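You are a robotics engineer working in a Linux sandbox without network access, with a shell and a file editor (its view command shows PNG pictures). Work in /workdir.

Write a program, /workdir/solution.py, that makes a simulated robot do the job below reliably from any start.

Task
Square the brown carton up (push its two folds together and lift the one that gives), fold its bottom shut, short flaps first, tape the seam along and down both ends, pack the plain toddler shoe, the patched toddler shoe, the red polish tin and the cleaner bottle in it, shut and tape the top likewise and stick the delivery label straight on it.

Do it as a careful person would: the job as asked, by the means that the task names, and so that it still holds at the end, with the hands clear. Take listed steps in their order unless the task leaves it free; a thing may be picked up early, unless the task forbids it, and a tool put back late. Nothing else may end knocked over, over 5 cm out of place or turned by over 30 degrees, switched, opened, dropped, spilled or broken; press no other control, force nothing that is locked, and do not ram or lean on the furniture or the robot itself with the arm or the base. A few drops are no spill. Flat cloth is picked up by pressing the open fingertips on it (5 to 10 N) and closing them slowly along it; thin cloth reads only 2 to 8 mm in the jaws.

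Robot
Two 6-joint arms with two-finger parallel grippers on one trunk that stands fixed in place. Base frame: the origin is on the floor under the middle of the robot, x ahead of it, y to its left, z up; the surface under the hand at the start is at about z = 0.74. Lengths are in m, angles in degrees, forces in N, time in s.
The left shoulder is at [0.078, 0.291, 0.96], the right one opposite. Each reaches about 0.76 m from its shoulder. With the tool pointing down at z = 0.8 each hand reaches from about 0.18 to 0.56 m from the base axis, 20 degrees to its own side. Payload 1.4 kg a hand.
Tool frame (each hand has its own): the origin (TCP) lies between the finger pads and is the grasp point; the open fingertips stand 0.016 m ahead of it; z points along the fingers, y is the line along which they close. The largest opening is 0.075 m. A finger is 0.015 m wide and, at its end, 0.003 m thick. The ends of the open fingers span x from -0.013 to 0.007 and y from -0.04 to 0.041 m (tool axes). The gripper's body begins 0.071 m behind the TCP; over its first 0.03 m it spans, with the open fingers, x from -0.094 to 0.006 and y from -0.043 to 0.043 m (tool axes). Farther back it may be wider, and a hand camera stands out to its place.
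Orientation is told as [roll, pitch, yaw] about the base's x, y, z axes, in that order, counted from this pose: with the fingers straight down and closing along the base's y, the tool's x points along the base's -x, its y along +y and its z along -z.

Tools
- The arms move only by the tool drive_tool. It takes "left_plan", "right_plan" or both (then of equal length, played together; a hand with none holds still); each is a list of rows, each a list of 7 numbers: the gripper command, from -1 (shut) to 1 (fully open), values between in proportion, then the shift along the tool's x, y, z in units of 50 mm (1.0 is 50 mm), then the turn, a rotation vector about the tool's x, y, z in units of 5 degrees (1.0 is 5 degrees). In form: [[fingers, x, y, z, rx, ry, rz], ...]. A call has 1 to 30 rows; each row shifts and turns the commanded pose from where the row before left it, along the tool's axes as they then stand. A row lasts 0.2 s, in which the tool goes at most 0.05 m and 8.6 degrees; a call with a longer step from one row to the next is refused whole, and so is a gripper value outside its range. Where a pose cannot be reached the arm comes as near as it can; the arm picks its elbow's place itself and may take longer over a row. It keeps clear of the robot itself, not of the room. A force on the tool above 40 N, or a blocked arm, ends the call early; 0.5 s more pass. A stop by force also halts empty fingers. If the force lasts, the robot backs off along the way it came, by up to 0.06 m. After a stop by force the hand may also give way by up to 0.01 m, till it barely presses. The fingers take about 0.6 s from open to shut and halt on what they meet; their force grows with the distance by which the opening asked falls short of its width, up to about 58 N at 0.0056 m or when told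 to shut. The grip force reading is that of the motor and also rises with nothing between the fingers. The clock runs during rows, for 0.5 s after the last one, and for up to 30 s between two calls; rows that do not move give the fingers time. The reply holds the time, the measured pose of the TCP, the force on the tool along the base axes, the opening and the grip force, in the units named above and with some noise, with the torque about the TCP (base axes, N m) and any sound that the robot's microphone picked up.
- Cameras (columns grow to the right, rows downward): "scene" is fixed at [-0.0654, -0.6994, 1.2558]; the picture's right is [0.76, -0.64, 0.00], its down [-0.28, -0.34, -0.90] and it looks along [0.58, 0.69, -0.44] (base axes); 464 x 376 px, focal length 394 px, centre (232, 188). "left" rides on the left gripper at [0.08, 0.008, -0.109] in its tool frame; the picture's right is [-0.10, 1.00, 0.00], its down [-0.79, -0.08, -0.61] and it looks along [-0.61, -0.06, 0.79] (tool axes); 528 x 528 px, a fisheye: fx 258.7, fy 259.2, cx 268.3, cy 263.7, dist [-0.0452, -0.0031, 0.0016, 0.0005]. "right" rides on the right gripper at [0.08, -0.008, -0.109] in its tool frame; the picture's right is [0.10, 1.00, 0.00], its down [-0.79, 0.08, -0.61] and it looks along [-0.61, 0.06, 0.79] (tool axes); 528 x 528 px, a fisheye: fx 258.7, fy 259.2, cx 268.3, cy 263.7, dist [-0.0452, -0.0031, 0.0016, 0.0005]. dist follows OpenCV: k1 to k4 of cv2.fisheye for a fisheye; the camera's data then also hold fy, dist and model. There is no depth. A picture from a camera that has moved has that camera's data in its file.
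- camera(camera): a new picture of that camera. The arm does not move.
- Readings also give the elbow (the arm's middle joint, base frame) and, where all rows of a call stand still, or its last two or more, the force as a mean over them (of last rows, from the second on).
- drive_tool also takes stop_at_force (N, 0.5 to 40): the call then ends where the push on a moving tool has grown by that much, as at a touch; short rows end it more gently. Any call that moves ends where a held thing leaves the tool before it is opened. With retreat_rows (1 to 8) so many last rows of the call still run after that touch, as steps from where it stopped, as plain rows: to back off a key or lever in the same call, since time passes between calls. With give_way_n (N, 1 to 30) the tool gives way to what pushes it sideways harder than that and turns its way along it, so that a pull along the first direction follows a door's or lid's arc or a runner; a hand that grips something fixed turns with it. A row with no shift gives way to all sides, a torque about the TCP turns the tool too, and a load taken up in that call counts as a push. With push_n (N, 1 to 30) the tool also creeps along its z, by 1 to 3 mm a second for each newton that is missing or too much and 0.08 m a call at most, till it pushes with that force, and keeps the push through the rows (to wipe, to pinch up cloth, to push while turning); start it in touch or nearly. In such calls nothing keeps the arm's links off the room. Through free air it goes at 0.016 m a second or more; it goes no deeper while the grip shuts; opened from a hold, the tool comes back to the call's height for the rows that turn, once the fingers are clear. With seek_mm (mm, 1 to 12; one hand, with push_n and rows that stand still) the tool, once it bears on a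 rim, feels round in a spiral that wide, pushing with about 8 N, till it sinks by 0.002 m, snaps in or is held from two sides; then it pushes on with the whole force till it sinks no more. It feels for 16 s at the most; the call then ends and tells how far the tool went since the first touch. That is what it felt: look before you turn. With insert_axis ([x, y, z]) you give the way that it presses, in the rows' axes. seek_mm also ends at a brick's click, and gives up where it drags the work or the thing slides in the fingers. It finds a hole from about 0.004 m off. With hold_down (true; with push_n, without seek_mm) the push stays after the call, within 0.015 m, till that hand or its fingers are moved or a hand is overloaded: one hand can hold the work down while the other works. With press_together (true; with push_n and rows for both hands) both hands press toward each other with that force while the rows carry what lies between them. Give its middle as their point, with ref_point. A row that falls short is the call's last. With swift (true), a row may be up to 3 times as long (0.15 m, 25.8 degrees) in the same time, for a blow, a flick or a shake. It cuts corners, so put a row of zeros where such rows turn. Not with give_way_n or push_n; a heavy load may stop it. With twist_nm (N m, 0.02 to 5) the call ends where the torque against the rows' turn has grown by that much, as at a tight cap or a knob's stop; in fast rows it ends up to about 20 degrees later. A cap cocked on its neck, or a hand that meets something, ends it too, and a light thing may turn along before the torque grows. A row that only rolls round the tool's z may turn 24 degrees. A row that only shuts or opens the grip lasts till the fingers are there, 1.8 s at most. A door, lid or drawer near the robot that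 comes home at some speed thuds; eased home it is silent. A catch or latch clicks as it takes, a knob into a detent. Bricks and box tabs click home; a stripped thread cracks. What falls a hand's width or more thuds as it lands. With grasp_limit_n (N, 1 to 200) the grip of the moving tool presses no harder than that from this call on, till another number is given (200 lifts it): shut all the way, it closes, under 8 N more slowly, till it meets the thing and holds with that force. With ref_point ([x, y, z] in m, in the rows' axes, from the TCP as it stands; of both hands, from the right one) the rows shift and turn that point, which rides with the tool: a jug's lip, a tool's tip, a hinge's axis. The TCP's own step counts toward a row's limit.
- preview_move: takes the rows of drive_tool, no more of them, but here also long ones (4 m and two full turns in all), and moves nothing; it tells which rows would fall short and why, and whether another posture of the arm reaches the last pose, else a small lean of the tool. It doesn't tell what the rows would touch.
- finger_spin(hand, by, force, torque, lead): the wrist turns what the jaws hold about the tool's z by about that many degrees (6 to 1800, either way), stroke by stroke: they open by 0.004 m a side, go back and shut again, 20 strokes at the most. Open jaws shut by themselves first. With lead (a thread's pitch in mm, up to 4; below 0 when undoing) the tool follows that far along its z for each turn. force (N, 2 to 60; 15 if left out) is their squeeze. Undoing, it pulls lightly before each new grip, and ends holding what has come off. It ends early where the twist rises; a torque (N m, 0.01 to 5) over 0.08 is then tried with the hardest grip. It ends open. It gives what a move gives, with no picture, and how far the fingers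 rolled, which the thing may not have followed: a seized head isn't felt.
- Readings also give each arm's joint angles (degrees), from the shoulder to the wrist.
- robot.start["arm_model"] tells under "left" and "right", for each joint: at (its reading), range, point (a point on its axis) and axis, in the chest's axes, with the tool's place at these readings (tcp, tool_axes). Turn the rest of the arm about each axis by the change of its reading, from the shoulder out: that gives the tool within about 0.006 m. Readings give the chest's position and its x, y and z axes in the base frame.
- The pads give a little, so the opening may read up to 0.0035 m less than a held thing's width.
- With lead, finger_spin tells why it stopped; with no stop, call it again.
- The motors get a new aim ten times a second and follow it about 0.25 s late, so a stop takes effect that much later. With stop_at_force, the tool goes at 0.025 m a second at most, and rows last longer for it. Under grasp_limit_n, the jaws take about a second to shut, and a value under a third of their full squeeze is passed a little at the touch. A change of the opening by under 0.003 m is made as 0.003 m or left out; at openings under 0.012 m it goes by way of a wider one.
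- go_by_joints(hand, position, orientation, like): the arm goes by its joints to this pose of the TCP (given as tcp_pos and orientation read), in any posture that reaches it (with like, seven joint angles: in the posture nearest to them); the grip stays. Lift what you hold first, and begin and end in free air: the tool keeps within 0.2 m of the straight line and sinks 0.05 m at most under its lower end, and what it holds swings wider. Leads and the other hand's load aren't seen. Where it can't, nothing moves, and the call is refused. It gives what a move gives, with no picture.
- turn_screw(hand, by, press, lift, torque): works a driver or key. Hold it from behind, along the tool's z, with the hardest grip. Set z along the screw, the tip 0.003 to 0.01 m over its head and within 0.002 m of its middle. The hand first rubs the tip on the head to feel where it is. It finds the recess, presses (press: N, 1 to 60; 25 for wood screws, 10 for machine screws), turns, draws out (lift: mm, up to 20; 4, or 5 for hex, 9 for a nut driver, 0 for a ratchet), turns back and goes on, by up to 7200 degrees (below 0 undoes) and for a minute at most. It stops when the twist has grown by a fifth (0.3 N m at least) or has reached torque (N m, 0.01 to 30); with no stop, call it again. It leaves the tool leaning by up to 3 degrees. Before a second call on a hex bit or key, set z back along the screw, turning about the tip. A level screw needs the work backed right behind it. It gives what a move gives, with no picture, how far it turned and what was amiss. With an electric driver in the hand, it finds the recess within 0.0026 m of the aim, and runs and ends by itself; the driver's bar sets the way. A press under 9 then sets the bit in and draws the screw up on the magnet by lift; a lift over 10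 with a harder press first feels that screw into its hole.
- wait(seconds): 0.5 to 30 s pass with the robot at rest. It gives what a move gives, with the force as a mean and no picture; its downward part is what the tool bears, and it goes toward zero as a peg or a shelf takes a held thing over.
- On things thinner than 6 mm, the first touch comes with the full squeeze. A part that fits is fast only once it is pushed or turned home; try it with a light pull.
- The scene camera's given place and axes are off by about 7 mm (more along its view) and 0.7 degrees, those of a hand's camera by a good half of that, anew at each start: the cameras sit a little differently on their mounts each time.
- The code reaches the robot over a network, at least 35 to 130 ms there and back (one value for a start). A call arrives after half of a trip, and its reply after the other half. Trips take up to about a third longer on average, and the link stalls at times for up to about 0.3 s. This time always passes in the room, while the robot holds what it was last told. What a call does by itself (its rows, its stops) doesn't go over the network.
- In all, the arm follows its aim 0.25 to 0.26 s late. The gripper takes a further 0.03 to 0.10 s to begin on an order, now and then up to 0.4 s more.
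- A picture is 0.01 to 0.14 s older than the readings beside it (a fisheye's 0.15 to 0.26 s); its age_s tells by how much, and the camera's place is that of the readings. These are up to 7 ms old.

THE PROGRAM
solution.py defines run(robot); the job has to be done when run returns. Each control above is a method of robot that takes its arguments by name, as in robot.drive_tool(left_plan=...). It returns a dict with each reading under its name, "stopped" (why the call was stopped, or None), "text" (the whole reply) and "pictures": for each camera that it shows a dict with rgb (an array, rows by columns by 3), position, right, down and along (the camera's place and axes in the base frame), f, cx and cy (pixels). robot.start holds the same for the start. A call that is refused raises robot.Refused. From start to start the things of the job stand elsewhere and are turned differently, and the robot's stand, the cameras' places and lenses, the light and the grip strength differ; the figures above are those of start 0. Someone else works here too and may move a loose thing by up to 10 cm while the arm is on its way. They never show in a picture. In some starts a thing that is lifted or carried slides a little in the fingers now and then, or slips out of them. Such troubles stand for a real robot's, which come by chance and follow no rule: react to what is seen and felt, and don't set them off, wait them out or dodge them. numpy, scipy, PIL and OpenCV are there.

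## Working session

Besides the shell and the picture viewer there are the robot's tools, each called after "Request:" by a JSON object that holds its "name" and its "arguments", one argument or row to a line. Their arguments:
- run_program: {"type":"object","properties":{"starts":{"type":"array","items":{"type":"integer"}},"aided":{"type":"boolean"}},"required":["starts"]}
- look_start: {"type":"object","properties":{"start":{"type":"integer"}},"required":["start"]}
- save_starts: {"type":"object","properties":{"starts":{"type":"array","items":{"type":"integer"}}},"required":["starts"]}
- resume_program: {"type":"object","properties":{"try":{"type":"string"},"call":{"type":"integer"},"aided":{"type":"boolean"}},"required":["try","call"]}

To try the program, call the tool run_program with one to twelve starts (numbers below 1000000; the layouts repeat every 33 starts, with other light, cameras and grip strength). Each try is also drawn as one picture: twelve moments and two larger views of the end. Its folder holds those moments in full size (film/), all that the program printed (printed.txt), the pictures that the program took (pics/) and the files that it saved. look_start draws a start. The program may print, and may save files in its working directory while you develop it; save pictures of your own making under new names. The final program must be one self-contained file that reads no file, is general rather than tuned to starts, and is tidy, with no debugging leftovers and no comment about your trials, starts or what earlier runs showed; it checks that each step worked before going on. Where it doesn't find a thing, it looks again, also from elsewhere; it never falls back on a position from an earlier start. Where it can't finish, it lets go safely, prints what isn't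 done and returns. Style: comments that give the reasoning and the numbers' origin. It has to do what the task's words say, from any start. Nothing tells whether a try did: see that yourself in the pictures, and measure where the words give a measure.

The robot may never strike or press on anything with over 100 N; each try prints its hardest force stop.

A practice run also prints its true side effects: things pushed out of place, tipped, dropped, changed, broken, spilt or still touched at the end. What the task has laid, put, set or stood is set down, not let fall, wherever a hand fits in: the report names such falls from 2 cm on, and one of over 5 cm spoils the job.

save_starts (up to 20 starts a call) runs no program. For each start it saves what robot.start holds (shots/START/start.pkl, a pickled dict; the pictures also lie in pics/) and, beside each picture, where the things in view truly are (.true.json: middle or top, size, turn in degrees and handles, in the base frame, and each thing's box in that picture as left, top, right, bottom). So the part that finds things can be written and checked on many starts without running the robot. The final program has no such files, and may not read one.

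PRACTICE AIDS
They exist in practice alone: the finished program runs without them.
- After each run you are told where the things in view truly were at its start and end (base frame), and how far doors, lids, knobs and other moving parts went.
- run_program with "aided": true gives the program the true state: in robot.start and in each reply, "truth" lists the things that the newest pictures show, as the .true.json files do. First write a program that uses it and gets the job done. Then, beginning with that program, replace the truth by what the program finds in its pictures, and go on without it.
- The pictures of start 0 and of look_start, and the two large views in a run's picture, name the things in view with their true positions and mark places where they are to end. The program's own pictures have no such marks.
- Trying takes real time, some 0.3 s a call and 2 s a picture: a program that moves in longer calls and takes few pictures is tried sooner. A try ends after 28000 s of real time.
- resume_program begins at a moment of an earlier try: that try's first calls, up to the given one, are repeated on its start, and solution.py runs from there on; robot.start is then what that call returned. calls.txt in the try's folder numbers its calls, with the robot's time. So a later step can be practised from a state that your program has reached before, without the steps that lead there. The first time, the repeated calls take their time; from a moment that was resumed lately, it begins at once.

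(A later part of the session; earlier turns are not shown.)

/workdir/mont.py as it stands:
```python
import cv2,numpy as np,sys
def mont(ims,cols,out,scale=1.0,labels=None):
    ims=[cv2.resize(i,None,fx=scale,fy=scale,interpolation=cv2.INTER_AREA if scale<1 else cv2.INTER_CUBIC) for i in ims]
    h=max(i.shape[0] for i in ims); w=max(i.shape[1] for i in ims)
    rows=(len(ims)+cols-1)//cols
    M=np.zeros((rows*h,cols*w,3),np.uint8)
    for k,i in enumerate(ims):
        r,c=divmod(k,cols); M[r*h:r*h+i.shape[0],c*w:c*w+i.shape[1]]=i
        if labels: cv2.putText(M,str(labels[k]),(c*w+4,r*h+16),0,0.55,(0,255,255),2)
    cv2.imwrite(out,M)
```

```bash
cd /workdir && ls runs/129_start200/film; ls runs/129_start200/pics/*.png | wc -l; awk '$2>1050 && $2<1330' runs/129_start200/calls.txt | tr '\n' ';' | cut -c1-3000; ls runs/129_start200/pics | grep scene.png | head -20
```

```text
00_0s.png
01_74s.png
02_185s.png
03_293s.png
04_587s.png
05_905s.png
06_1252s.png
07_1737s.png
08_2406s.png
09_2820s.png
10_3297s.png
11_3816s.png
296
575 1051.5 s drive_tool;576 1052.9 s drive_tool;577 1060.4 s drive_tool;578 1062.0 s drive_tool;579 1063.6 s drive_tool;580 1065.0 s drive_tool;581 1065.8 s go_by_joints;582 1068.0 s drive_tool;583 1070.4 s drive_tool;584 1071.5 s wait;585 1071.5 s camera;586 1075.3 s drive_tool;587 1076.4 s wait;588 1076.5 s camera;589 1080.1 s drive_tool;590 1081.1 s wait;591 1081.2 s camera;592 1083.2 s drive_tool;593 1084.3 s wait;594 1084.4 s camera;595 1090.9 s go_by_joints;596 1094.1 s drive_tool;597 1095.5 s drive_tool;598 1097.9 s drive_tool;599 1098.7 s drive_tool;600 1104.3 s drive_tool;601 1106.6 s drive_tool;602 1107.7 s wait;603 1107.8 s camera;604 1109.2 s drive_tool;605 1110.3 s wait;606 1110.4 s camera;607 1119.1 s drive_tool;608 1120.3 s drive_tool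;609 1121.1 s drive_tool;610 1126.7 s drive_tool;611 1128.7 s drive_tool;612 1129.8 s wait;613 1129.8 s camera;614 1131.2 s drive_tool;615 1132.3 s wait;616 1132.4 s camera;617 1140.7 s drive_tool;618 1141.8 s wait;619 1141.8 s camera;620 1153.5 s drive_tool;621 1154.6 s wait;622 1154.7 s camera;623 1166.6 s drive_tool;624 1167.7 s wait;625 1167.8 s camera;626 1179.4 s drive_tool;627 1180.5 s wait;628 1180.5 s camera;629 1192.7 s drive_tool;630 1193.8 s wait;631 1193.8 s camera;632 1207.3 s drive_tool;633 1210.0 s drive_tool;634 1211.0 s wait;635 1211.1 s camera;636 1223.9 s drive_tool;637 1225.0 s wait;638 1225.0 s camera;639 1237.8 s drive_tool;640 1238.8 s wait;641 1238.9 s camera;642 1252.1 s drive_tool;643 1253.2 s wait;644 1253.3 s camera;645 1267.3 s drive_tool;646 1268.4 s wait;647 1268.5 s camera;648 1282.0 s drive_tool;649 1283.5 s drive_tool;650 1284.9 s drive_tool;651 1287.3 s drive_tool;652 1289.5 s drive_tool;653 1290.6 s wait;654 1290.7 s camera;655 1292.7 s drive_tool;656 1293.8 s wait;657 1293.8 s camera;658 1297.8 s drive_tool;659 1298.9 s wait;660 1298.9 s camera;661 1301.2 s drive_tool;662 1302.2 s wait;663 1302.3 s camera;664 1313.3 s drive_tool;665 1314.4 s wait;666 1314.5 s camera;667 1324.4 s drive_tool;668 1325.4 s wait;669 1325.5 s camera;
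000_scene.png
```

```bash
cd /workdir && sed -n 1,215p fin/i_carton.py
```

```text
# Where the work is done: x, y and turn, and how far from the table's edge and right end it has to be at least. These
# places lie where both arms reach; they were found by a search over the arms' joint ranges.
SQUARING = (0.425, -0.285, -93, 0.07, 0.51)
FIRST_STAND = (0.385, -0.18, 108, 0.10)
SEALING = (0.42, -0.11, None, 0.11)
TIPPING = (0.30, -0.15, 88, 0.02)
PACKING = (0.39, -0.29, 98, 0.10)
RELAY = (0.42, -0.06, 45, 0.06)
BOTTLE_REST = (0.4, 0.08, 0, 0.08)
GUN_REST = (0.32, -0.66, 25)
# In the flat carton's frame: its left fold, the crease at which the lower short wall begins, and its right fold.
LEFT_FOLD, LOWER_CREASE, RIGHT_FOLD = vec(-0.205, 0, 0), vec(0.035, 0, 0), vec(0.205, 0, 0)
TIP_EDGE = FINGERTIP + vec(0, 0.003, 0)  # of the shut right fingers, on their left side


def sliding(start, end):
    return [start.toward(end, share) for share in np.linspace(0, 1, 6)]


def fold_axes(lean, ahead):
    """In the flat carton's frame: the back of the shut fingers toward a fold, pointing to the right by `lean`."""
    return rot(vec(0, 1, 0), -lean) @ leaning(90, ahead)


def backstop(flat, ahead, out=0.0, up=0.0, lean=35):
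    """The left fingertips on the table at the left fold; they lean away, so that the rising wall has room."""
    return flat @ tipped(LEFT_FOLD + vec(-out, 0, up + 0.0017), fold_axes(lean, ahead))


def backstop_lean(scene, flat, *but):
    return best((0, 10, 20, -10, 30), lambda k: scene.rig.ease("left", [backstop(flat, k, 0.014, up) for up in (0.004, 0.06)], 0, "carton", *but),
                "reach the left fold")


def work_room(scene):
    """The room that the carton's squaring and sealing take, as balls."""
    flat = scene.spot(*SQUARING)
    poses = [backstop(flat, backstop_lean(scene, flat, "gun", *GOODS), 0.014, up) for up in (0, 0.06)]
    blocks = [(at @ Pose((0, 0, 0.007)), vec(0.207, 0.141, 0.007)) for at in sliding(level(*scene.places["carton"]), flat)[1:]]
    blocks += [(flat @ Pose(LEFT_FOLD, rot(vec(0, 1, 0), -135)) @ Pose((0.085, 0, 0)), vec(0.085, 0.141, 0.012)),  # the over-folded wall
               (flat @ Pose(RIGHT_FOLD + vec(0.03, 0, 0.05)), vec(0.025, 0.07, 0.05))]  # the right fingers
    blocks += [(scene.spot(*spot) @ Pose((0, 0, 0.02)), vec(0.14, 0.105, 0.02)) for spot in (FIRST_STAND, SEALING, PACKING)]
    return np.vstack([hand_balls("left", pose, 0) for pose in poses] + [block_balls(*block) for block in blocks])


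def in_the_way(name, at, room, gap):
    return min(gap_to_block(room, *block) for block in bulk_blocks(THINGS[name], at)) < gap


def stroke(scene, steps, corner, leans):
    """Takes a corner of the shut right fingertips through places on the gun, each with a push."""
    rig, outward = scene.rig, heading(steps[0][0] - arm_base("right"))
    ways = ([tipped(place, leaning(outward + swing, lean), corner).pressing(push) for place, push in steps]
            for lean in leans for swing in (0, 30, -30))
    way = best(ways, lambda poses: rig.ease("right", poses, 0, "gun"), "reach the gun")
    rig.fingers(right=0)
    rig.travel("right", way[0])
    rig.settle("right")
    rig.move(speed=0.04, right=way[1:])


def push_gun_over(scene, at):
    """The gun stands on edge: a push near the top of its roll topples it, on to its plate if there is room on that side."""
    def room(way):
        return 1 + min(scene.rig.room(bulk_balls(GUN, at.shifted(by * way)), "table", "gun") for by in (0.04, 0.08))

    way = best((-at.r[:, 2], at.r[:, 2]), room, "topple the gun")
    steps = [(at.at(ROLL) + by * way + up * UP, 0 * UP) for by, up in ((-0.07, 0.1), (-0.07, 0.035), (0.015, 0.035), (0.015, 0.08))]
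    stroke(scene, steps, FINGERTIP, (0, 20, 35, 50, 65))


def drag_gun(scene, at):
    """Draws the gun, under a fingertip on its roll, to the nearest place where the hand can take it."""
    def merit(by):
        room = [scene.rig.room(bulk_balls(GUN, at.shifted(share * by)), "table", "gun") for share in (0, 0.33, 0.67, 1)]
        return (min(room) >= min(room[0], 0.01) and room[-1] > 0.02 and scene.on_table(drum(*(at.at(ROLL) + by)[:2], 0.05, (0,))).all()
                and gun_ease(scene, at.shifted(by)))

    by = best((to.p - TABLE_Z * UP for to in places_near(level(0, 0, 0), 0.24, 0.03, (0,)) if to.p[:2].any()), merit, "draw the gun near")
    top, push = at.at((0.125, 0.015, 0.029)) + 0.029 * UP, 6 * unit(by) - 12 * UP
    stroke(scene, [(top + 0.04 * UP, 0 * UP), (top, 0 * UP), (top, -12 * UP), (top + 0.2 * by, push), (top + by, push),
                   (top + by, 0 * UP), (top + by + 0.04 * UP, 0 * UP)], EDGE_END, (33, 25, 40, 46))


def raised(at, angle):
    """The gun with its handle lifted, so that it stands on its nose at an angle."""
    nose = min(at.at(cuboid((0.2475,), (0,), (0.004, 0.054))), key=lambda corner: corner[2])
    turn = rot(cross(UP, at.r[:, 0]), angle + math.degrees(math.asin(at.r[2, 0])))
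    return Pose((*nose[:2], TABLE_Z), turn) @ Pose(-nose) @ at if angle else at


def raising(scene, at, ramps=(0, 180), highs=(15, 30, 0, 45, -15)):
    """The ease with which the hand can raise the gun to 60 degrees, and how: its poses, the way that its ramp faces,
    and by how much it points toward the nose at the top."""
    def arc(ramp, high, low):
        return [tipped(raised(at, angle).at((-0.01, 0, 0.024)),
                       leaning(heading(at.r[:, 0]) + ramp, (low + (high - low) * angle / 60) * cs(ramp)[0]), PAD) for angle in (0, 15, 30, 45, 60)]

    def merit(way):
        return scene.rig.ease("right", [way[-1].shifted(0.02 * UP), way[2], way[0], clear_of(way[0])], 0.06, "gun") / 0.6

    return easiest(((arc(*how), *how[:2]) for how in itertools.product(ramps, highs, (0, 20, -20, 35, 48))), lambda option: merit(option[0]))


def turn_gun_over(scene, at):
    """The gun lies plate up. In a pinch of 14 N it swings between the pads: so it is raised on its nose,
    gripped hard to be tilted past the upright, and let down the other way up."""
    rig, plans = scene.rig, []
    places = [to for to in places_near(level(*GUN_REST), 0.2, 0.05, range(-120, 121, 20)) if fits(scene, "gun", to, 0.015)]

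    def choose(at):
        up, ramp, high = best([raising(scene, at)], lambda plan: plan[0], "raise the gun")[1]
        to = best(places, lambda to: raising(scene, to, (180 - ramp,), (60 - high,))[0], "lay the gun down")
        plans.append((at, up, to, raising(scene, to, (180 - ramp,), (60 - high,))[1][0]))
        return GUN_CARRY._replace(pose=at.inverse() @ up[0], force=14)

    take(scene, "right", "gun", choose)
    at, up, to, down = plans[-1]
    rig.load["right"] = Load(weight=2.3)  # its nose bears the rest
    rig.move(speed=0.06, rest=2, right=up[1:])
    rig.fingers(rows=6, right=0)
    note_held(scene, "right", "gun", GUN_CARRY._replace(pose=raised(at, 60).inverse() @ up[-1]))
    rig.move(speed=0.06, right=up[-1].shifted(0.02 * UP))
    rig.travel("right", down[-1].shifted(0.02 * UP), speed=0.1)
    rig.load["right"] = Load(weight=2.3)
    rig.move(speed=0.03, rest=2, right=down[-1])
    rig.fingers(rows=6, force=14, right=0)
    rig.move(speed=0.06, rest=2, right=down[-2::-1])
    scene.put("gun", (*to.p[:2], heading(to.r[:, 0])))
    release(scene, "right", 0.06)
    rig.move(speed=0.08, right=clear_of(down[0]))


def gun_ease(scene, at):
    """How well the hand can take the gun as it lies, on its plate or the other way up."""
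    if at.r[2, 2] < 0:
        return raising(scene, at)[0]
    return easiest(all_grips("gun"), lambda grip: grip_ease(scene, "right", "gun", at, grip))[0]


def right_gun(scene):
    """After a fall: finds the gun, and gets it back on to its plate and into reach."""
    for _ in range(6):
        at = scene.known("gun", "right")
        mend = push_gun_over if abs(at.r[2, 2]) < 0.9 else drag_gun if gun_ease(scene, at) < 0.4 else turn_gun_over if at.r[2, 2] < 0 else None
        if mend is None:
            return
        scene.rig.park("left")
        try:
            mend(scene, at)
        finally:
            scene.dropped.add("gun")
    raise Trouble("the gun does not get back on to its plate")


def put_gun_down(scene):
    if scene.held["right"]:
        set_down(scene, "right", scene.rest)
    with contextlib.suppress(Trouble):  # if it has fallen, the arms had better know where it lies
        scene.known("gun", "right")


def put_gun_aside(scene):
    """The gun has to be out of the carton's room, and to lie so that the hand can take it for taping."""
    def suits(at, slack):
        return (grip_ease(scene, "right", "gun", at, GUN_WORK) > 0.6 + 15 * slack and not in_the_way("gun", at, scene.room, 0.012 + slack)
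                and fits(scene, "gun", at, 0.008 + slack))

    if scene.home is None:
        scene.room = work_room(scene)
        scene.home = scene.rest = scene.at("gun")
    put_gun_down(scene)
    right_gun(scene)
    if not suits(scene.at("gun"), 0):
        places = (at for slack in (0.014, 0.005) for at in places_near(level(*GUN_REST), 0.18, 0.02, range(-30, 31, 10)) if suits(at, slack))
        carry(scene, "right", "gun", list(itertools.islice(places, 10)))
    scene.rest = scene.at("gun")


def put_goods_aside(scene):
    scene.rig.park("right")
    for name in GOODS:
        at = scene.known(name, "left")
        if in_the_way(name, at, scene.room, 0.012):
            turns = range(-90, 91, 30) if "shoe" in name else (0,)
            places = (to for to in places_near(level(*scene.places[name]), 0.4, 0.025, turns) if math.dist(to.p[:2], arm_base("left")[:2]) < 0.56
                      and fits(scene, name, to, 0.03) and not in_the_way(name, to, scene.room, 0.025))
            bring(scene, name, list(itertools.islice(places, 40)))
    scene.rig.park(*HANDS)


def slide_flat(scene):
    """Drags the flat carton to its place under both hands' fingertips; only the pads' corners have any friction."""
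    rig, to = scene.rig, scene.spot(*SQUARING)
    for leans in ((33, 25, 40, 48), (33, 25, 40, 48), (25, 33, 40, 48), (20, 28, 40, 48)):  # from about 45 on, the pads lift off
        flat = scene.locate("carton", "right")
        if np.linalg.norm(flat.p - to.p) < 0.015 and abs(heading(to.r.T @ flat.r[:, 0])) < 5:
            return
        way = sliding(flat, to)

        def finger(h, at, up=0.0, push=vec(0, 0, 0), how=None):
            lean, swing = how or hold[h]
            place = at.at((-0.155, 0, 0.009 + up) if h == "left" else (0.12, 0, 0.011 + up))
            return tipped(place, leaning(heading(place - arm_base(h)) - SIDE[h] * swing, lean), EDGE_END).pressing(push)

        def merit(h, how):
            # Steep fingers that point the way they go would wedge themselves against the friction of 0.4.
            along = finger(h, flat, how=how).r[:, 2]
            free = math.sqrt(1 - along[2] ** 2) + 0.4 * along[2] * unit(along * vec(1, 1, 0)) @ ahead[h]
            return min(free / 0.4, rig.ease(h, [finger(h, at, how=how) for at in way], 0, "carton"))

        ahead = {h: unit(finger(h, to, how=(0, 0)).p - finger(h, flat, how=(0, 0)).p) for h in HANDS}
        hold = {h: best(itertools.product(leans, (0, 40, -40, 80)), functools.partial(merit, h), "reach the flat carton") for h in HANDS}
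```

```bash
cd /workdir && ls runs/129_start200/pics/*.png | sed 's/.*\///' | awk -F_ '$1>530 && $1<720' | tr '\n' ' '; awk '$1>535 && $1<586' runs/129_start200/calls.txt | tr '\n' ';'
```

```text
536_right.png 550_right.png 553_right.png 563_right.png 566_right.png 586_right.png 589_right.png 616_right.png 619_right.png 622_right.png 627_right.png 640_right.png 643_right.png 646_right.png 649_right.png 658_right.png 661_right.png 669_right.png 672_right.png 675_right.png 678_right.png 681_right.png 685_right.png 688_right.png 692_left.png 695_left.png 698_left.png 702_left.png 705_left.png 712_right.png 715_right.png 718_right.png 536 995.1 s camera;537 996.8 s drive_tool;538 998.9 s drive_tool;539 1001.8 s drive_tool;540 1002.8 s drive_tool;541 1003.5 s drive_tool;542 1004.9 s drive_tool;543 1006.1 s drive_tool;544 1007.3 s drive_tool;545 1008.5 s drive_tool;546 1009.6 s drive_tool;547 1011.0 s drive_tool;548 1012.4 s drive_tool;549 1013.8 s drive_tool;550 1015.2 s drive_tool;551 1016.8 s drive_tool;552 1018.4 s drive_tool;553 1019.8 s drive_tool;554 1020.9 s drive_tool;555 1021.9 s drive_tool;556 1022.9 s drive_tool;557 1023.9 s drive_tool;558 1026.3 s drive_tool;559 1027.7 s drive_tool;560 1030.0 s drive_tool;561 1031.0 s wait;562 1031.1 s camera;563 1033.1 s drive_tool;564 1034.2 s wait;565 1034.3 s camera;566 1038.4 s drive_tool;567 1039.5 s wait;568 1039.5 s camera;569 1041.6 s drive_tool;570 1045.2 s drive_tool;571 1046.0 s drive_tool;572 1047.0 s wait;573 1047.1 s camera;574 1049.3 s drive_tool;575 1051.5 s drive_tool;576 1052.9 s drive_tool;577 1060.4 s drive_tool;578 1062.0 s drive_tool;579 1063.6 s drive_tool;580 1065.0 s drive_tool;581 1065.8 s go_by_joints;582 1068.0 s drive_tool;583 1070.4 s drive_tool;584 1071.5 s wait;585 1071.5 s camera;
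```

```bash
cd /workdir && python3 -c "
from mont import *
n=['589_right','616_right','619_right','622_right','627_right','640_right','643_right','646_right','649_right','658_right','661_right','669_right']
mont([cv2.imread('runs/129_start200/pics/%s.png'%k) for k in n],4,'v/m1.png',0.75,n)"
```

```text
(no output)
```

View /workdir/v/m1.png

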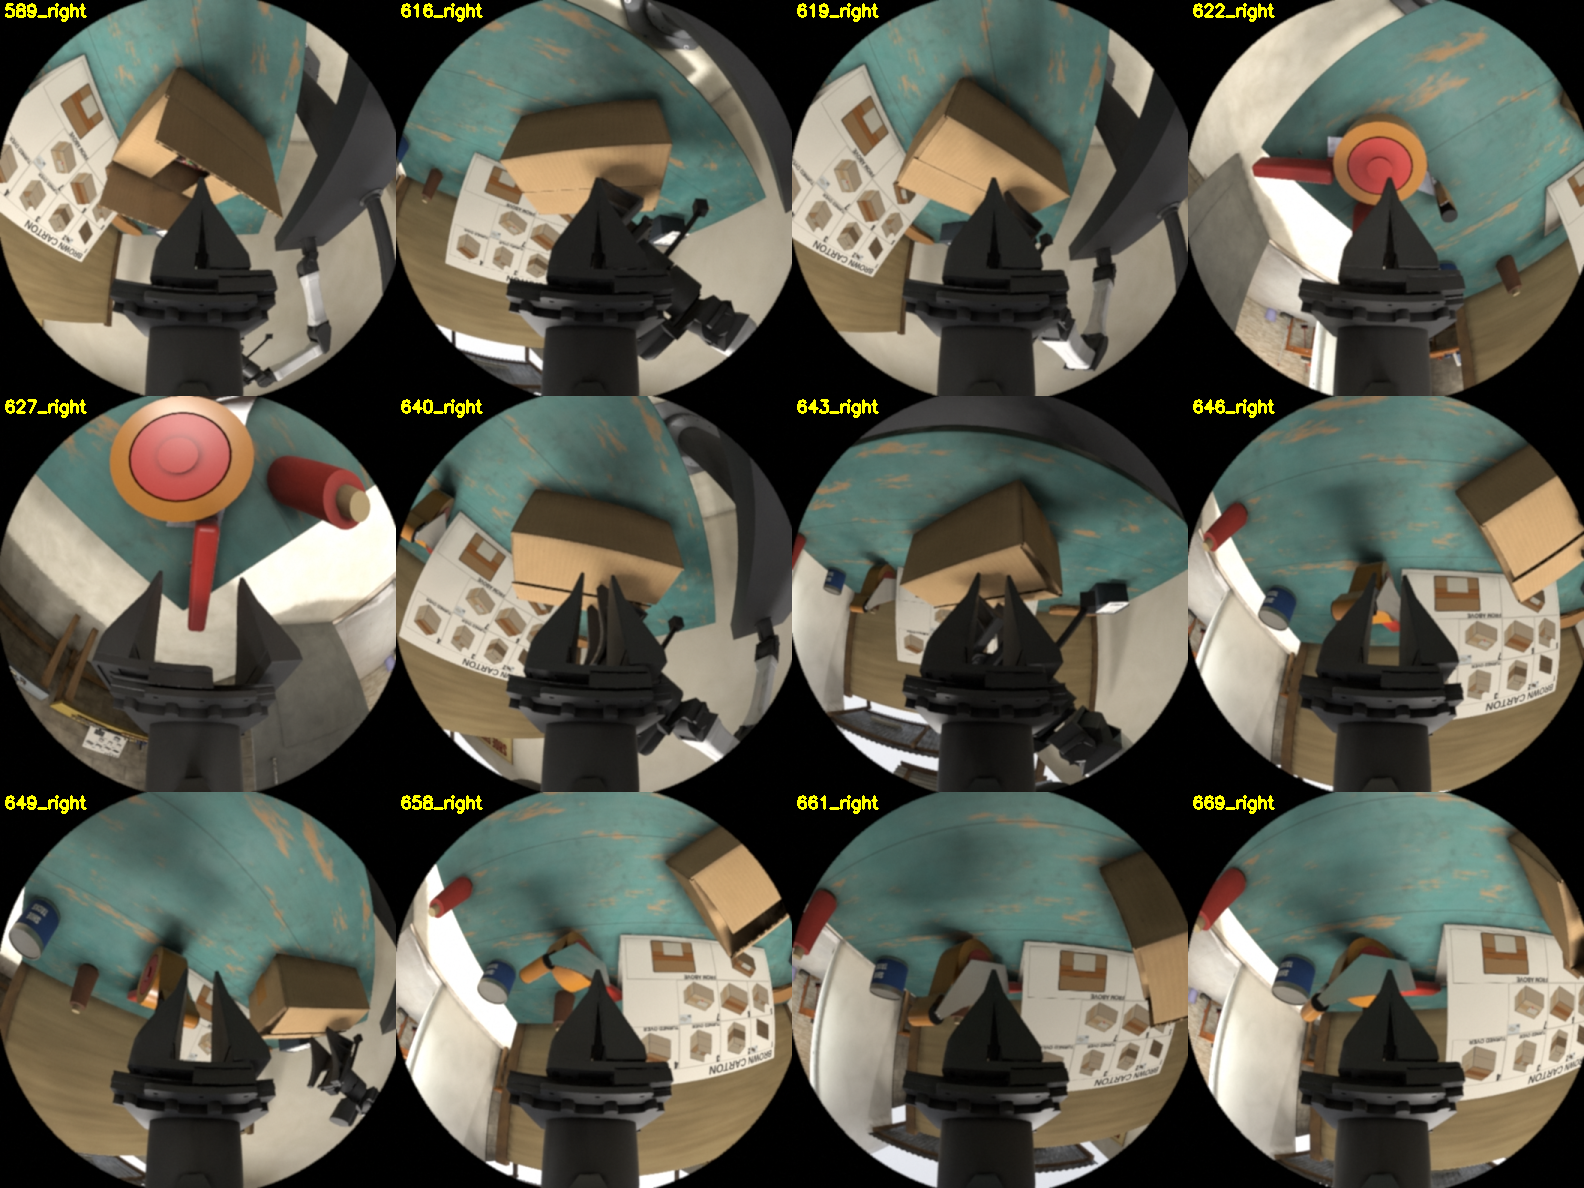

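```bash
cd /workdir && cat fin/d_rig.py; cat kept.py
```

```text
def give_under(hand, q, point, force):
    """Degrees by which each joint yields to a force on a point (tool frame) of the hand."""
    if not force.any():
        return np.zeros(6)
    here = tool_pose(hand, q).at(point)
    levers = [(tool_pose(hand, q + 0.01 * step).at(point) - here) / math.radians(0.01) for step in np.eye(6)]
    return np.degrees(np.array(levers) @ force / JOINT_STIFFNESS)


def find_way(start, end, free):
    """Joint postures from start to end with free straight legs between them: two random trees, then short cuts."""
    if free(start, end):
        return [start, end]
    chance = np.random.default_rng(0)
    trees = [[[start]], [[end]]]  # each branch is the way from its root
    for turn in range(600):
        mine, theirs = trees[turn % 2], trees[1 - turn % 2]
        shares = chance.dirichlet((1, 1, 1))
        aim = shares @ [start, end, RAISED] + chance.normal(size=6) * (5 + turn / 15)
        aim = np.clip(aim, JOINT_LO + vec(6, 6, 30, 6, 6, 6), JOINT_HI - 6)
        branch = min(mine, key=lambda way: np.abs((way[-1] - aim) * SWEEP).sum())
        aim = branch[-1] + (aim - branch[-1]) * chance.uniform(0.2, 1)
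        if not free(branch[-1], aim):
            continue
        mine.append(branch + [aim])
        for facing in sorted(theirs, key=lambda way: np.abs((way[-1] - aim) * SWEEP).sum())[:2]:
            if free(aim, facing[-1]):
                way = (mine[-1] + facing[::-1])[::-1 if turn % 2 else 1]
                short = [0]
                while short[-1] < len(way) - 1:
                    short.append(next(i for i in range(len(way) - 1, short[-1], -1)
                                      if i == short[-1] + 1 or free(way[short[-1]], way[i])))
                return [way[i] for i in short]
    return None


OTHER = {"left": "right", "right": "left"}
SWEEP = np.radians(vec(0.55, 0.55, 0.45, 0.28, 0.2, 0.12))  # m that the hand goes, at most, for a degree of each joint
RAISED = vec(0, 0, 60, 60, 90, 0)  # a posture with the hand high over the table
JOINT_STIFFNESS = vec(300, 1000, 1000, 13, 16, 11)  # N m / rad: torque readings over the joints' lag
PARKED = {"left": tool_pose("left", vec(0, -10, 75, 70, 90, 0)),  # out of the other hand's way and of its pictures
          "right": tool_pose("right", vec(-10, -10, 75, 70, 90, 0))}
# A fingertip's middle and its corners: at the foot of the ramp, and at the end of the straight edge.
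FINGERTIP, RAMP_END, EDGE_END = vec(-0.004, 0, 0.016), vec(-0.008, 0, 0.016), vec(0.001, 0, 0.016)

# What a hand holds, in the tool frame: its shape, its weight in N and middle, and the point that it pushes with.
Load = collections.namedtuple("Load", "balls weight middle point", defaults=(np.zeros((0, 4)), 0.0, FINGERTIP, FINGERTIP))
NO_LOAD = Load()


class Rig:
    """Moves the hands through true poses: the arms' errors and their give are taken out on the way."""

    def __init__(self, robot):
        self.robot, self.reply = robot, robot.start
        self.aim = {h: self.read_pose(h) for h in HANDS}  # what the controller was last told, as it reads it
        self.arms = {h: Arm(h, self.aim[h].inverse() @ Picture(robot.start["pictures"][h]).pose) for h in HANDS}
        self.goal = {h: self.pose(h) for h in HANDS}
        self.adrift = {h: False for h in HANDS}
        self.trim = {h: np.zeros(6) for h in HANDS}
        self.grip = {h: 1.0 for h in HANDS}
        self.load = {h: NO_LOAD for h in HANDS}
        self.heard = []
        self.blocks = {"table": (Pose((0.5, 0, TABLE_Z - 0.1)), vec(2, 2, 0.1)),  # what travel keeps clear of
                       "stand": (Pose((-0.04, 0, 0.765)), vec(0.203, 0.465, 0.1)),  # as the controller keeps clear of it
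                       "trunk": (Pose((-0.1, 0, 1.15)), vec(0.1, 0.08, 0.3)),
                       **{h + " shoulder": (Pose(arm_base(h)), vec(0.06, 0.06, 0.07)) for h in HANDS}}

    def read_pose(self, hand):
        return Pose(self.reply[hand + "_tcp_pos"], from_rpy(self.reply[hand + "_orientation"]))

    def joints(self, hand):
        """The joint readings; the pose reading has more digits, so it is used where it can be."""
        q = joints_for(hand, self.read_pose(hand))
        return np.delete(self.reply[hand + "_joint angles"], 2) if q is None else q

    def pose(self, hand):
        """Where the hand truly is."""
        return self.arms[hand].pose(self.joints(hand))

    def opening(self, hand):
        return self.reply[hand + "_opening"]

    def wait(self, seconds):
        self.reply = self.robot.wait(seconds=seconds)

    def picture(self, hand):
        self.wait(0.5)  # a picture is up to 0.26 s old, and the hand has to be at rest by then
        picture = Picture(self.robot.camera(camera=hand)["pictures"][hand])
        picture.pose = self.pose(hand) @ self.arms[hand].mount
        return picture

    def _command(self, hand, goal):
        q, load = self.arms[hand].readings(goal), self.load[hand]
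        if q is not None:
            q = q + self.trim[hand] + give_under(hand, q, load.middle, load.weight * UP) + give_under(hand, q, load.point, goal.push)
        if q is None or max(np.max(JOINT_LO - q), np.max(q - JOINT_HI)) > 8:
            raise Trouble(f"the {hand} hand cannot reach {np.round(goal.p, 3)}")
        # A few degrees beyond a wrist stop: keep the TCP's place and give up that much of the turn.
        place, low, high = tool_pose(hand, q).p, JOINT_LO + 0.3, JOINT_HI - 0.3
        for _ in range(6):
            if np.all((low <= q) & (q <= high)):
                break
            near = joints_for(hand, Pose(place, tool_pose(hand, np.clip(q, low, high)).r))
            q = q if near is None else near
        return tool_pose(hand, np.clip(q, low, high))

    def move(self, speed=0.15, spin=35.0, rest=0, **named):
        """Drives one hand or both through lists of poses, in step; other names go to drive_tool."""
        paths = {h: named.pop(h) for h in HANDS if h in named}
        paths = {h: [self.goal[h]] + ([p] if isinstance(p, Pose) else list(p)) for h, p in paths.items()}
        legs = max(len(p) for p in paths.values()) - 1
        for path in paths.values():
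            path += [path[-1]] * (legs + 1 - len(path))
        seconds = [max(max(np.linalg.norm(p[i + 1].p - p[i].p) / speed,
                           np.linalg.norm(turn_between(p[i].r, p[i + 1].r)) / spin,
                           np.linalg.norm(p[i + 1].push - p[i].push) / 10.0) for p in paths.values()) + 1e-6
                   for i in range(legs)]
        clock = np.concatenate([[0], np.cumsum(seconds)])
        places = np.interp(np.linspace(0, clock[-1], int(clock[-1] / 0.2) + 2)[1:], clock, np.arange(legs + 1))
        legs_at = np.minimum(places.astype(int), legs - 1)
        aims = {h: [self._command(h, path[i].toward(path[i + 1], s - i)) for i, s in zip(legs_at, places)]
                for h, path in paths.items()}
        for h, path in paths.items():
            aims[h] += [aims[h][-1]] * rest
            self.goal[h] = path[-1]
        self._play(aims, named)

    def _play(self, aims, options):
        """Sends the aims as rows. Any stop is trouble."""
        rows = {h: [] for h in aims}
        for i in range(len(next(iter(aims.values())))):
            # A row may go 50 mm and 8.6 degrees; longer ones are split, for both hands alike.
            pairs = {h: (steps[i - 1] if i else self.aim[h], steps[i]) for h, steps in aims.items()}
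            parts = 1 + int(max(max(np.linalg.norm(b.p - a.p) / 0.049, np.linalg.norm(turn_between(a.r, b.r)) / 8.4)
                                for a, b in pairs.values()))
            for h, (a, b) in pairs.items():
                rows[h] += [a.toward(b, (k + 1) / parts) for k in range(parts)]
        for first in range(0, len(next(iter(rows.values()))), 30):
            plans = {}
            for h, steps in rows.items():
                plans[h + "_plan"] = []
                for step in steps[first:first + 30]:
                    was = self.aim[h]
                    plans[h + "_plan"].append([self.grip[h], *(was.local(step.p) / 0.05).tolist(),
                                               *(turn_between(was.r, step.r) / 5).tolist()])
                    self.aim[h] = step
            self.reply = self.robot.drive_tool(**plans, **options)
            self.heard += re.findall(r"\b(rip|snap|thud)\b", self.reply["text"])
            why = self.reply["stopped"] or ("a row fell short" if "short" in self.reply["text"] else None)
            if why:
                # The controller has taken about the places that both hands got to as their new aims.
                self.aim = {h: self.read_pose(h) for h in HANDS}
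                self.goal = {h: self.pose(h) for h in HANDS}
                self.adrift = {h: True for h in HANDS}
                if "robot's body" in self.reply["text"]:
                    self.blocks["stand"][1][:] += 0.01
                raise Trouble(f"a move was stopped: {why}")

    def balls(self, hand, pose=None, opening=None):
        opening = (self.grip[hand] + 1) * 0.0375 if opening is None else opening
        return balls_at(hand, joints_for(hand, pose or self.goal[hand]), opening, self.load[hand].balls)

    def room(self, balls, *but):
        """The least gap between the balls and the known things, but for those whose names begin so."""
        return min(gap_to_block(balls, *block) for name, block in self.blocks.items() if not name.startswith(but))

    def ease(self, hand, poses, opening, *but):
        """1 where the empty hand has 12 degrees to its joint stops and 15 mm of room in all these poses; 0 for none."""
        ease = min(1, margin(hand, *poses) / 12)
        for pose in poses:
            if ease > 0:  # the arm's own errors may take up that margin; 4 degrees beyond a stop are borne
                ease = min(ease, (joint_margin(self.arms[hand].readings(pose)) + 4) / 12)
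            if ease > 0:
                balls = hand_balls(hand, pose, opening)
                ease = min(ease, self.room(balls, "table", *but) / 0.015, gap_to_block(balls, *self.blocks["table"]) / 0.002)
        return ease

    def travel(self, hand, goal, speed=0.21):
        """Free travel by the joints, round the known things and the other arm."""
        self.anchor(hand)
        other, opening = self.balls(OTHER[hand]), (self.grip[hand] + 1) * 0.0375

        def gaps(q):
            balls = balls_at(hand, q, opening, self.load[hand].balls)
            return balls[0, :3], vec(gap_between(balls, other), *(gap_to_block(balls, *b) for b in self.blocks.values()))

        def clear(q):
            # Near either end less room will do, but it has to grow with the distance from there.
            tip, have = gaps(q)
            need = [gap - 0.003 + 0.3 * np.linalg.norm(tip - place) for place, gap in at_ends]
            return np.all(have >= np.minimum(room, np.min(need, axis=0)))

        def free(a, b):
            shares = np.linspace(0, 1, 2 + int(np.abs((b - a) * SWEEP).sum() / 0.02))[1:]
            return all(clear(a + (b - a) * k) for k in shares[np.argsort(abs(shares - 0.5))])

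        self.trim[hand] = np.zeros(6)
        ends = [joints_for(hand, pose) for pose in (self.goal[hand], goal)]
        if ends[0] is None or ends[1] is None:
            raise Trouble(f"the {hand} hand cannot reach {np.round(goal.p, 3)}")
        at_ends = [gaps(q) for q in ends]
        for room in (0.03, 0.018):
            way = find_way(*ends, free)
            if way:
                break
        else:
            raise Trouble(f"the {hand} hand finds no free way to {np.round(goal.p, 3)}")
        poses = [tool_pose(hand, a + (b - a) * k) for a, b in zip(way, way[1:])
                 for k in np.linspace(0, 1, 2 + int(np.abs(b - a).max() / 5))[1:]]
        self.move(speed=speed, spin=speed * 180, **{hand: poses})

    def approach(self, left, right):
        """Brings both hands in, one after the other."""
        self.park("left")
        self.travel("right", right)
        self.travel("left", left)

    def park(self, *hands):
        for h in hands:
            if np.linalg.norm(self.goal[h].p - PARKED[h].p) > 0.01:
                self.travel(h, PARKED[h])

    def anchor(self, hand):
        """In free air, after a stop: make the controller's aim known again, for rows only tell steps from it."""
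        if self.adrift[hand]:
            read = self.read_pose(hand)
            self.reply = self.robot.go_by_joints(hand=hand, position=read.p.tolist(), orientation=to_rpy(read.r).tolist())
            self.aim[hand], self.goal[hand], self.adrift[hand] = read, self.pose(hand), False

    def settle(self, *hands):
        """In free air: lead the joints by what friction and sag have left them short of the goal."""
        for h in hands:
            miss = self.arms[h].readings(self.goal[h]) - self.joints(h)
            self.trim[h] = np.clip(self.trim[h] + 0.8 * miss, -4, 4)
        self.move(**{h: self.goal[h] for h in hands})

    def fingers(self, rows=3, force=200, **openings):
        """Sets the openings (in m; 0 shuts) of one hand or both, and the most that they squeeze with."""
        for h, opening in openings.items():
            self.grip[h] = float(np.clip(opening / 0.0375 - 1, -1, 1))
        self._play({h: [self.aim[h]] * rows for h in openings}, {"grasp_limit_n": force})
# kept.py: load fits saved by keep(); draw overlays
import glob,pickle,sys,os
from mont import mont
src=''.join(open(f).read() for f in sorted(glob.glob('/workdir/fin/[a-z]_*.py')))
spy=open('/workdir/dev/spy.py').read().replace('open("log.txt", "w")','open("/dev/null","w")')
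exec(src+spy); DRY=True
def load(f):
    d=pickle.load(open(f,'rb')); P=[]
    for q in d['pics']:
        p=object.__new__(Picture); p.__dict__.update(q); p.rgb=cv2.imdecode(q['rgb'],1); p.pose=unflat(q['pose'])
        p.colours={k:np.unpackbits(v)[:528*528].reshape(528,528).astype(bool) for k,v in q['colours'].items()}; P.append(p)
    d['pics']=P; d['guess']=unflat(d['guess']); sc=object.__new__(Scene); sc.free=d['free']; d['scene']=sc; return d
def true_carton(d):
    T=d['truth']; g=d['guess']
    if 'brown carton' not in T: return None
    th=next((T[n]['now'] for n in('left wall','right wall') if n in T),None)
    if th is None and 'back wall' in T: th=180-T['back wall']['now']
    f=T['brown carton']; c=np.array(f['centre'][:2])
    if 'back wall' in T: mid=(c+T['back wall']['centre'][:2])/2
    else: return None
    return vec(*mid, f['yaw']+180*round((g.place[2]-f['yaw'])/180), 90-th)
def draw(p,parts,col,img=None):
    img=p.rgb[...,::-1].copy() if img is None else img
    for solids,_ in parts:
        for s in solids:
            try: h=spatial.ConvexHull(s,qhull_options='QJ')
            except Exception: continue
            E={tuple(sorted(e)) for t in h.simplices for e in itertools.combinations(t,2)} if len(s)>8 else [(i,j) for i in range(len(s)) for j in range(i) if bin(i^j).count('1')==1]
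            for i,j in E: cv2.polylines(img,[np.round(16*p.pixels(np.linspace(s[i],s[j],8))).astype(np.int32)],False,col,1,cv2.LINE_AA,4)
    return img
def classes(p):
    img=np.zeros((528,528,3),np.uint8)
    for k,c in dict(teal=(120,120,0),brown=(40,110,190),red=(0,0,255),green=(0,255,0),white=(255,255,255)).items(): img[p.colours[k]]=c
    img[~p.colours['shown']]=60
    return img
```

```bash
cd /workdir && grep -v "^RESUME" dev/spy.py | cut -c1-260 | head -150
```

```text
# ---- development only ----
import pickle, zlib, time, traceback
np.set_printoptions(precision=4, suppress=True, linewidth=200)
LOG = open("log.txt", "w"); STATES = {}; SPY = None
def log(*a): print(*a, file=LOG, flush=True)
def flat(x):
    n = type(x).__name__
    if n in ("Load", "Grip", "Thing"): return {"__nt": n, "v": [flat(v) for v in x]}
    if n in ("Pose", "Arm", "Carton", "Rig", "Scene"): return {"__cls": n, "v": {k: flat(v) for k, v in x.__dict__.items() if k not in ("robot", "reply", "heard")}}
    if isinstance(x, dict): return {k: flat(v) for k, v in x.items()}
    if isinstance(x, (list, tuple)): return type(x)(flat(v) for v in x)
    return x
def unflat(x):
    if isinstance(x, dict) and "__nt" in x: return globals()[x["__nt"]](*[unflat(v) for v in x["v"]])
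    if isinstance(x, dict) and "__cls" in x:
        o = object.__new__(globals()[x["__cls"]]); o.__dict__.update(unflat(x["v"])); return o
    if isinstance(x, dict): return {k: unflat(v) for k, v in x.items()}
    if isinstance(x, (list, tuple)): return type(x)(unflat(v) for v in x)
    return x
TAKEN = {"label"}
class Spy:
    def __init__(s, robot):
        s.robot, s.start, s.Refused, s.n, s.truth, s.now, s.rig, s.said = robot, robot.start, robot.Refused, 0, {}, {}, None, ""
        s.note(robot.start)
    def note(s, r):
        if r.get("truth"):
            s.now = {t["name"].replace("brown carton ", ""): t for t in r["truth"]}
            for n, t in s.now.items():
                if n in s.truth and "flap" not in n and "wall" not in n and "inside" not in n and "cone" not in n and "centre" in t and n != "brown carton":
                    mine = next((k for k, v in dict(TRUE, gun="red tape gun").items() if v == n), None)
                    d = np.subtract(t["centre"], s.truth[n]["centre"])
                    if np.linalg.norm(d[:2]) > 0.008 and not (mine in TAKEN): log("   MOVED", n, np.round(1000 * d), "tilt", t.get("tilt"))
                    if mine in TAKEN and not any(v and v[0] == mine for v in s.scene.held.values()) and mine != "label": TAKEN.discard(mine)
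            s.truth.update(s.now)
        if s.rig: TAKEN.update(v[0] for v in s.scene.held.values() if v); TAKEN.update(GOODS if max(v[1] for v in STATES.values() or [(0, 0)]) > 17 else ())
    def angles(s):
        return " ".join("%s=%.0f" % ("".join(w[:2] if i == 0 else w[0] for i, w in enumerate(n.split())), t["now"]) for n, t in sorted(s.now.items()) if "now" in t and abs(t["now"]) > 3 and n not in ("back wall", "right wall"))
    def __getattr__(s, name):
        def call(**k):
            r = getattr(s.robot, name)(**k); s.n += 1; s.note(r)
            if name == "camera":
                log("#%d cam %s" % (s.n, k["camera"]), s.angles() if s.angles() != s.said else ""); s.said = s.angles()
            elif name != "wait":
                t = "#%d" % s.n
                for h in HANDS:
                    if h + "_plan" in k and s.rig:
                        t += " %s%s F%s o%.0f e%s" % (h[0].upper(), np.round(1000 * np.array(r[h + "_tcp_pos"])).astype(int).tolist(), np.round(r[h + "_ft_force"]).astype(int).tolist(), r[h + "_opening"] * 1000,
                                                      np.round((r[h + "_tcp_pos"] - s.rig.aim[h].p) * 1000).astype(int).tolist())
                extra = [l for l in r["text"].split("\n") if not l.startswith(("clock", "left_", "right_", "chest", "left joints", "right joints", "truth"))]
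                log(t.replace(", ", ","), *["!" + e[:150] for e in extra if e])
            return r
        return call
def spied(robot):
    global SPY
    SPY = Spy(robot)
    if RESUME: SPY.start = dict(SPY.start, pictures={h: dict(rgb=0, right=[1,0,0], down=[0,1,0], along=[0,0,1], position=[0,0,0], f=1, fy=1, cx=1, cy=1, dist=[0]) for h in HANDS})
    return SPY
def resumed(scene):
    rig = scene.rig; done = 0
    if RESUME:
        SPY.n, done, blob = RESUME; old = unflat(pickle.loads(zlib.decompress(blob)))
        fresh = dict(rig.blocks); rig.__dict__.update(old.__dict__.pop("rig").__dict__); scene.__dict__.update(old.__dict__); rig.blocks.update(fresh)
        if "shapes" not in old.__dict__:
            done = done + (done > 7) + (done > 9) + (done > 18) + (done > 20)
            if scene.home is not None:
                keep_ = dict(rig.blocks); scene.remove("carton"); scene.room = work_room(scene); rig.blocks = keep_
        if "ends" not in old.__dict__: y = table_grid(CELL)[scene.free][:, 1]; scene.ends = (y.min(), y.max())
        if "wall" not in rig.blocks: rig.blocks["wall"] = wall_at(table_grid(CELL)[scene.free][:, 1].max() + 0.045)
    SPY.rig = rig; SPY.scene = scene; SPY.first = done
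    return done
def checkpoint(scene, done):
    log("== %d %s  call %d t%.0f cpu%.0f" % (done, STEPS[done][0], SPY.n, scene.rig.reply["clock"], time.process_time()))
    STATES[SPY.n] = (SPY.n, done, zlib.compress(pickle.dumps(flat(scene)))); pickle.dump(STATES, open("states.pkl", "wb"))
    if done == UNTIL and "dev_end" in globals(): dev_end(scene)
    return done == UNTIL
def halted(scene, trouble):
    log("TROUBLE", "" if isinstance(trouble, Trouble) else "BUG " + repr(trouble), trouble, "|", " < ".join(f.name for f in traceback.extract_tb(trouble.__traceback__)[:0:-1] if f.name[0] != "<"))
    if not DRY:
        for c in ("scene", "left", "right"): SPY.camera(camera=c)
    return HALT
TRUE = {"plain shoe": "plain toddler shoe", "patched shoe": "patched toddler shoe", "tin": "red polish tin", "bottle": "cleaner bottle", "label": "delivery label"}
def true_place(name):
    T = SPY.now
    if name in TRUE and TRUE[name] in T: t = T[TRUE[name]]; return vec(*t["centre"][:2], t["yaw"] + 90), t["centre"][2], t.get("tilt", 0)
    if name == "gun" and "red tape gun" in T: t = T["red tape gun"]; return vec(*t["handles"][0][:2], t["yaw"]), t["handles"][0][2], t.get("tilt", 0)
    if name == "carton" and "brown carton" in T:
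        t = T["brown carton"]; e = vec(*cs(t["yaw"])); return vec(*(t["centre"][:2] + 0.085 * e), t["yaw"]), 0, 0
    if name == "box" and "brown carton" in T and "back wall" in T:
        return vec(*(np.add(T["brown carton"]["centre"], T["back wall"]["centre"]) / 2)[:2], T["brown carton"]["yaw"]), 0, 0
def compare(name, x):
    if x is None: return None
    x = x.place if name == "box" else x; t = true_place(name); out = "%.3f %.3f %.0f" % tuple(x)
    if t is None: return out
    d = x - t[0]; turn = 0 if name in ("tin", "bottle") else (d[2] + 90) % 180 - 90 if name == "box" else wrap(d[2])
    return out + " off %.0f %.0f %.0f" % (*d[:2] * 1000, turn) + (" tilt %s" % t[2] if t[2] > 3 else "")
def peek(name, frame):
    if not SPY.truth or DRY: return ""
    SPY.camera(camera="right"); t = true_place(name)
    return name if t is None else "%s %s turn %.0f tilt %s" % (name, np.round(1000 * frame.local((*t[0][:2], t[1]))), wrap(t[0][2] - heading(frame.r[:, 0])), t[2])
DRY = False
def watch(*what):
    if not SPY.truth or DRY: return
    SPY.camera(camera="scene"); t = SPY.now.get("brown carton")
    if t: log("   watch", *what, np.round(1000 * np.array(t["centre"])).astype(int).tolist(), "y%.0f t%s" % (t["yaw"], t.get("tilt", 0)))
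def keep(name, pictures, guess, x):
    if DRY or not KEEP: return
    pics = [dict(rgb=cv2.imencode(".png", p.rgb)[1], pose=flat(p.pose), f=p.f, c=p.c, angles=p.angles, radii=p.radii, colours={k: np.packbits(v) for k, v in p.colours.items()}) for p in pictures]
    pickle.dump(dict(name=name, pics=pics, guess=flat(guess), x=x, truth=SPY.now, free=SPY.scene.free), open("fit_%03d_%s.pkl" % (SPY.n, name.replace(" ", "_")), "wb"))
KEEP = True
def felt(rig, hand):
    q, load = rig.joints(hand), rig.load[hand]
    lag = joints_for(hand, rig.aim[hand]) - q - give_under(hand, q, load.middle, load.weight * UP) - rig.trim[hand]
    G = np.array([give_under(hand, q, load.point, e) for e in np.eye(3)]).T
    W = vec(0.1, 0.1, 0.1, 1, 1, 1) * JOINT_STIFFNESS
    return np.linalg.lstsq(G * W[:, None], lag * W, rcond=None)[0]
def true_box(box):
    if not SPY.truth or DRY: return ""
    SPY.camera(camera="scene"); t = SPY.now.get("brown carton")
    return "" if not t else "wall %s y%.0f t%s" % (np.round(1000 * box.local(t["centre"])).astype(int).tolist(), wrap(t["yaw"] - heading(box.r[:, 0])), t.get("tilt"))
def tips(box, **corner):
    rig = SPY.rig
    out = " ".join("%s%s" % (h[0].upper(), np.round(1000 * box.local(rig.pose(h).at(c))).astype(int).tolist()) for h, c in corner.items())
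    if not SPY.truth or DRY: return out
    SPY.camera(camera="scene"); t = true_place("box")
    w = SPY.now.get("brown carton")
    return out + (" box %s" % np.round(1000 * box.local((*t[0][:2], TABLE_Z))[:2]).astype(int).tolist() if t else "") + (" y%.1f t%s" % ((w["yaw"] - heading(box.r[:, 0]) + 90) % 180 - 90, w.get("tilt")) if w else "")
_cmd = Rig._command; OVER = {}
def _command(s, h, goal):
    q, load = s.arms[h].readings(goal), s.load[h]
    if q is not None and STATES and not DRY:
        q = q + s.trim[h] + give_under(h, q, load.middle, load.weight * UP) + give_under(h, q, load.point, goal.push)
        o = np.maximum(JOINT_LO - q, q - JOINT_HI); k = (list(STATES.values())[-1][1], h)
        if o.max() > OVER.get(k, 1) + 1: OVER[k] = o.max(); log("   OVER", h, "joint", o.argmax(), o.max().round(1), goal.p.round(3))
    return _cmd(s, h, goal)
Rig._command = _command
def true_gun(box):
    if not SPY.truth or DRY: return ""
    SPY.camera(camera="scene"); t = SPY.now.get("red tape gun"); w = SPY.now.get("brown carton")
    if not t or not w: return ""
    a, b = box.local(t["handles"][0]), box.local(t["centre"])
    return "gunf %.0f %.0f roller %.0f wall %s y%.0f" % (1000 * a[1], 1000 * b[1], 1000 * (a[1] + 2.42 * (b[1] - a[1])), np.round(1000 * box.local(w["centre"])[:2]).astype(int).tolist(), wrap(w["yaw"] - heading(box.r[:, 0])))
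```

```bash
cd /workdir && python3 go.py halt=1 until=24; sed -n 215,446p fin/i_carton.py | grep -n "def \|class " ; grep -n "class Carton" -A62 fin/f_see.py | cut -c1-200
```

```text
14:def feel_table(rig, hand):
25:def square_up(scene):
33:    def fold(angle):
38:    def on_edge(angle, push=0.0, out=0.0):
44:    def on_corner(angle, push=0.0, out=0.0):
53:    def behind(angle=0.0, push=0.0, out=0.0, up=-0.003):
57:    def squeeze(finger, *steps):
107:def on_the_way(before, after):
113:def stand_up(scene, spot):
123:    def pinch(skew, angle, share=1.0, lift=0.0, bend=0.0):
133:    def merit(skew):
156:def check_flap(rig):
161:def shift(scene, spot, slack=0.012):
170:        def pinch(at, lean, up=0.0):
191:def tip_over(scene):
202:    def pivot(angle):
208:    def pad(h, at, ahead, gap=0.0, push=0.0):
194:class Carton:
195-    """The squared carton: where it is, whether it lies on a long wall, and how its two ends are."""
196-
197-    def __init__(self, place, lying, lower, upper, shear=None):
198-        if shear is None:  # the shut bottom holds the walls 2 degrees off square
199-            shear = -2.0 if lower == SHUT else 2.0 if upper == SHUT else 0.0
200-        self.place, self.lying, self.lower, self.upper, self.shear = np.array(place, float), lying, lower, upper, shear
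201-        self.below, self.above = (WALL + (0.0025 if end == SHUT else FLAP + 0.001) for end in (lower, upper))
202-
203-    def frame(self):
204-        """On the table under the walls' middle."""
205-        return level(*self.place)
206-
207-    def walls(self):
208-        """The walls' frame. When it lies, its upper end faces the robot."""
209-        if self.lying:
210-            return self.frame() @ Pose((0, 0, 0.004 + SHORT * cs(self.shear)[0]), rot(vec(1, 0, 0), -90))
211-        return self.frame() @ Pose((0, 0, self.below))
212-
213-    def height(self):
214-        return self.below + self.above
215-
216-    def block(self):
217-        half = vec(OUTSIDE[0] + abs(SHORT * cs(self.shear)[1]), OUTSIDE[1], self.height() / 2)
218-        return self.walls() @ Pose((0, 0, (self.above - self.below) / 2)), half
219-
220-    def looks(self):
221-        def plate(xs, ys, zs):
222-            corners = cuboid(xs, ys, zs)
223-            return corners + np.outer(corners[:, 1], (-cs(self.shear)[1], cs(self.shear)[0] - 1, 0))
224-        x, y = OUTSIDE
225-        ends = [-self.below + 0.006 * (self.lower == OPEN), self.above - 0.006 if self.upper == OPEN else WALL]
226-        solids = [plate((0.001 - LONG, LONG - 0.001), (side * y, side * SHORT), (-self.below, self.above)) for side in (1, -1)]
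227-        solids += [plate((side * x, side * LONG), (0.002 - SHORT, SHORT - 0.002), ends) for side in (1, -1)]
228-        solids += [plate((-LONG, LONG), (-y, y), (z,)) for z, end in ((-self.below, self.lower), (self.above, self.upper)) if end == SHUT]
229-        if self.upper == HALF_SHUT:
230-            solids += [plate((side * x, side * 0.043), (-SHORT, SHORT), (WALL,)) for side in (1, -1)]
231-        # Card that shows round the outline counts against it.
232-        round_it = plate((-x - 0.03, x + 0.03), (-y - 0.03, y + 0.03), (-self.below - 0.03, self.above + 0.03))
233-        return placed_looks([(solids, counts(brown=2, teal=-1, white=-1)), ([round_it], counts(brown=-1))], self.walls())
234-
235-    def at(self, x):
236-        """The same carton at other numbers: its place, and its shear if there is a fourth."""
237-        return Carton(x[:3], self.lying, self.lower, self.upper, *x[3:])
238-
239-
240-def fit(pictures, model, guess, steps, table, leeway=0.03, most=3, halvings=6, hiding=False):
241-    """Moves a model till it covers its colours best, in the pictures that show the place best.
242-
243-    Returns its numbers and how well they agree: 1 where all of its outline has the right colour.
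244-    """
245-    corners = np.vstack(model(guess)[0][0])
246-    centre = (corners.min(axis=0) + corners.max(axis=0)) / 2
247-    radius = max(np.linalg.norm(solid - centre, axis=1).max() for solids, _ in model(guess) for solid in solids) + leeway
248-
249-    def shows(picture):
250-        at = picture.pixels(np.vstack([corners, centre]))
251-        inside = np.linalg.norm(at - picture.c, axis=1) < 250
252-        column, row = np.clip(at.astype(int), 0, np.array(picture.rgb.shape[:2]) - 1).T
253-        ray = centre - picture.pose.p
254-        return np.mean(inside & picture.colours["shown"][row, column]) ** 2 * -ray[2] / (ray @ ray)
255-
256-    views = [View(picture, centre, radius, table) for picture in sorted(pictures, key=shows)[-most:] if shows(picture) > 0.1]
```

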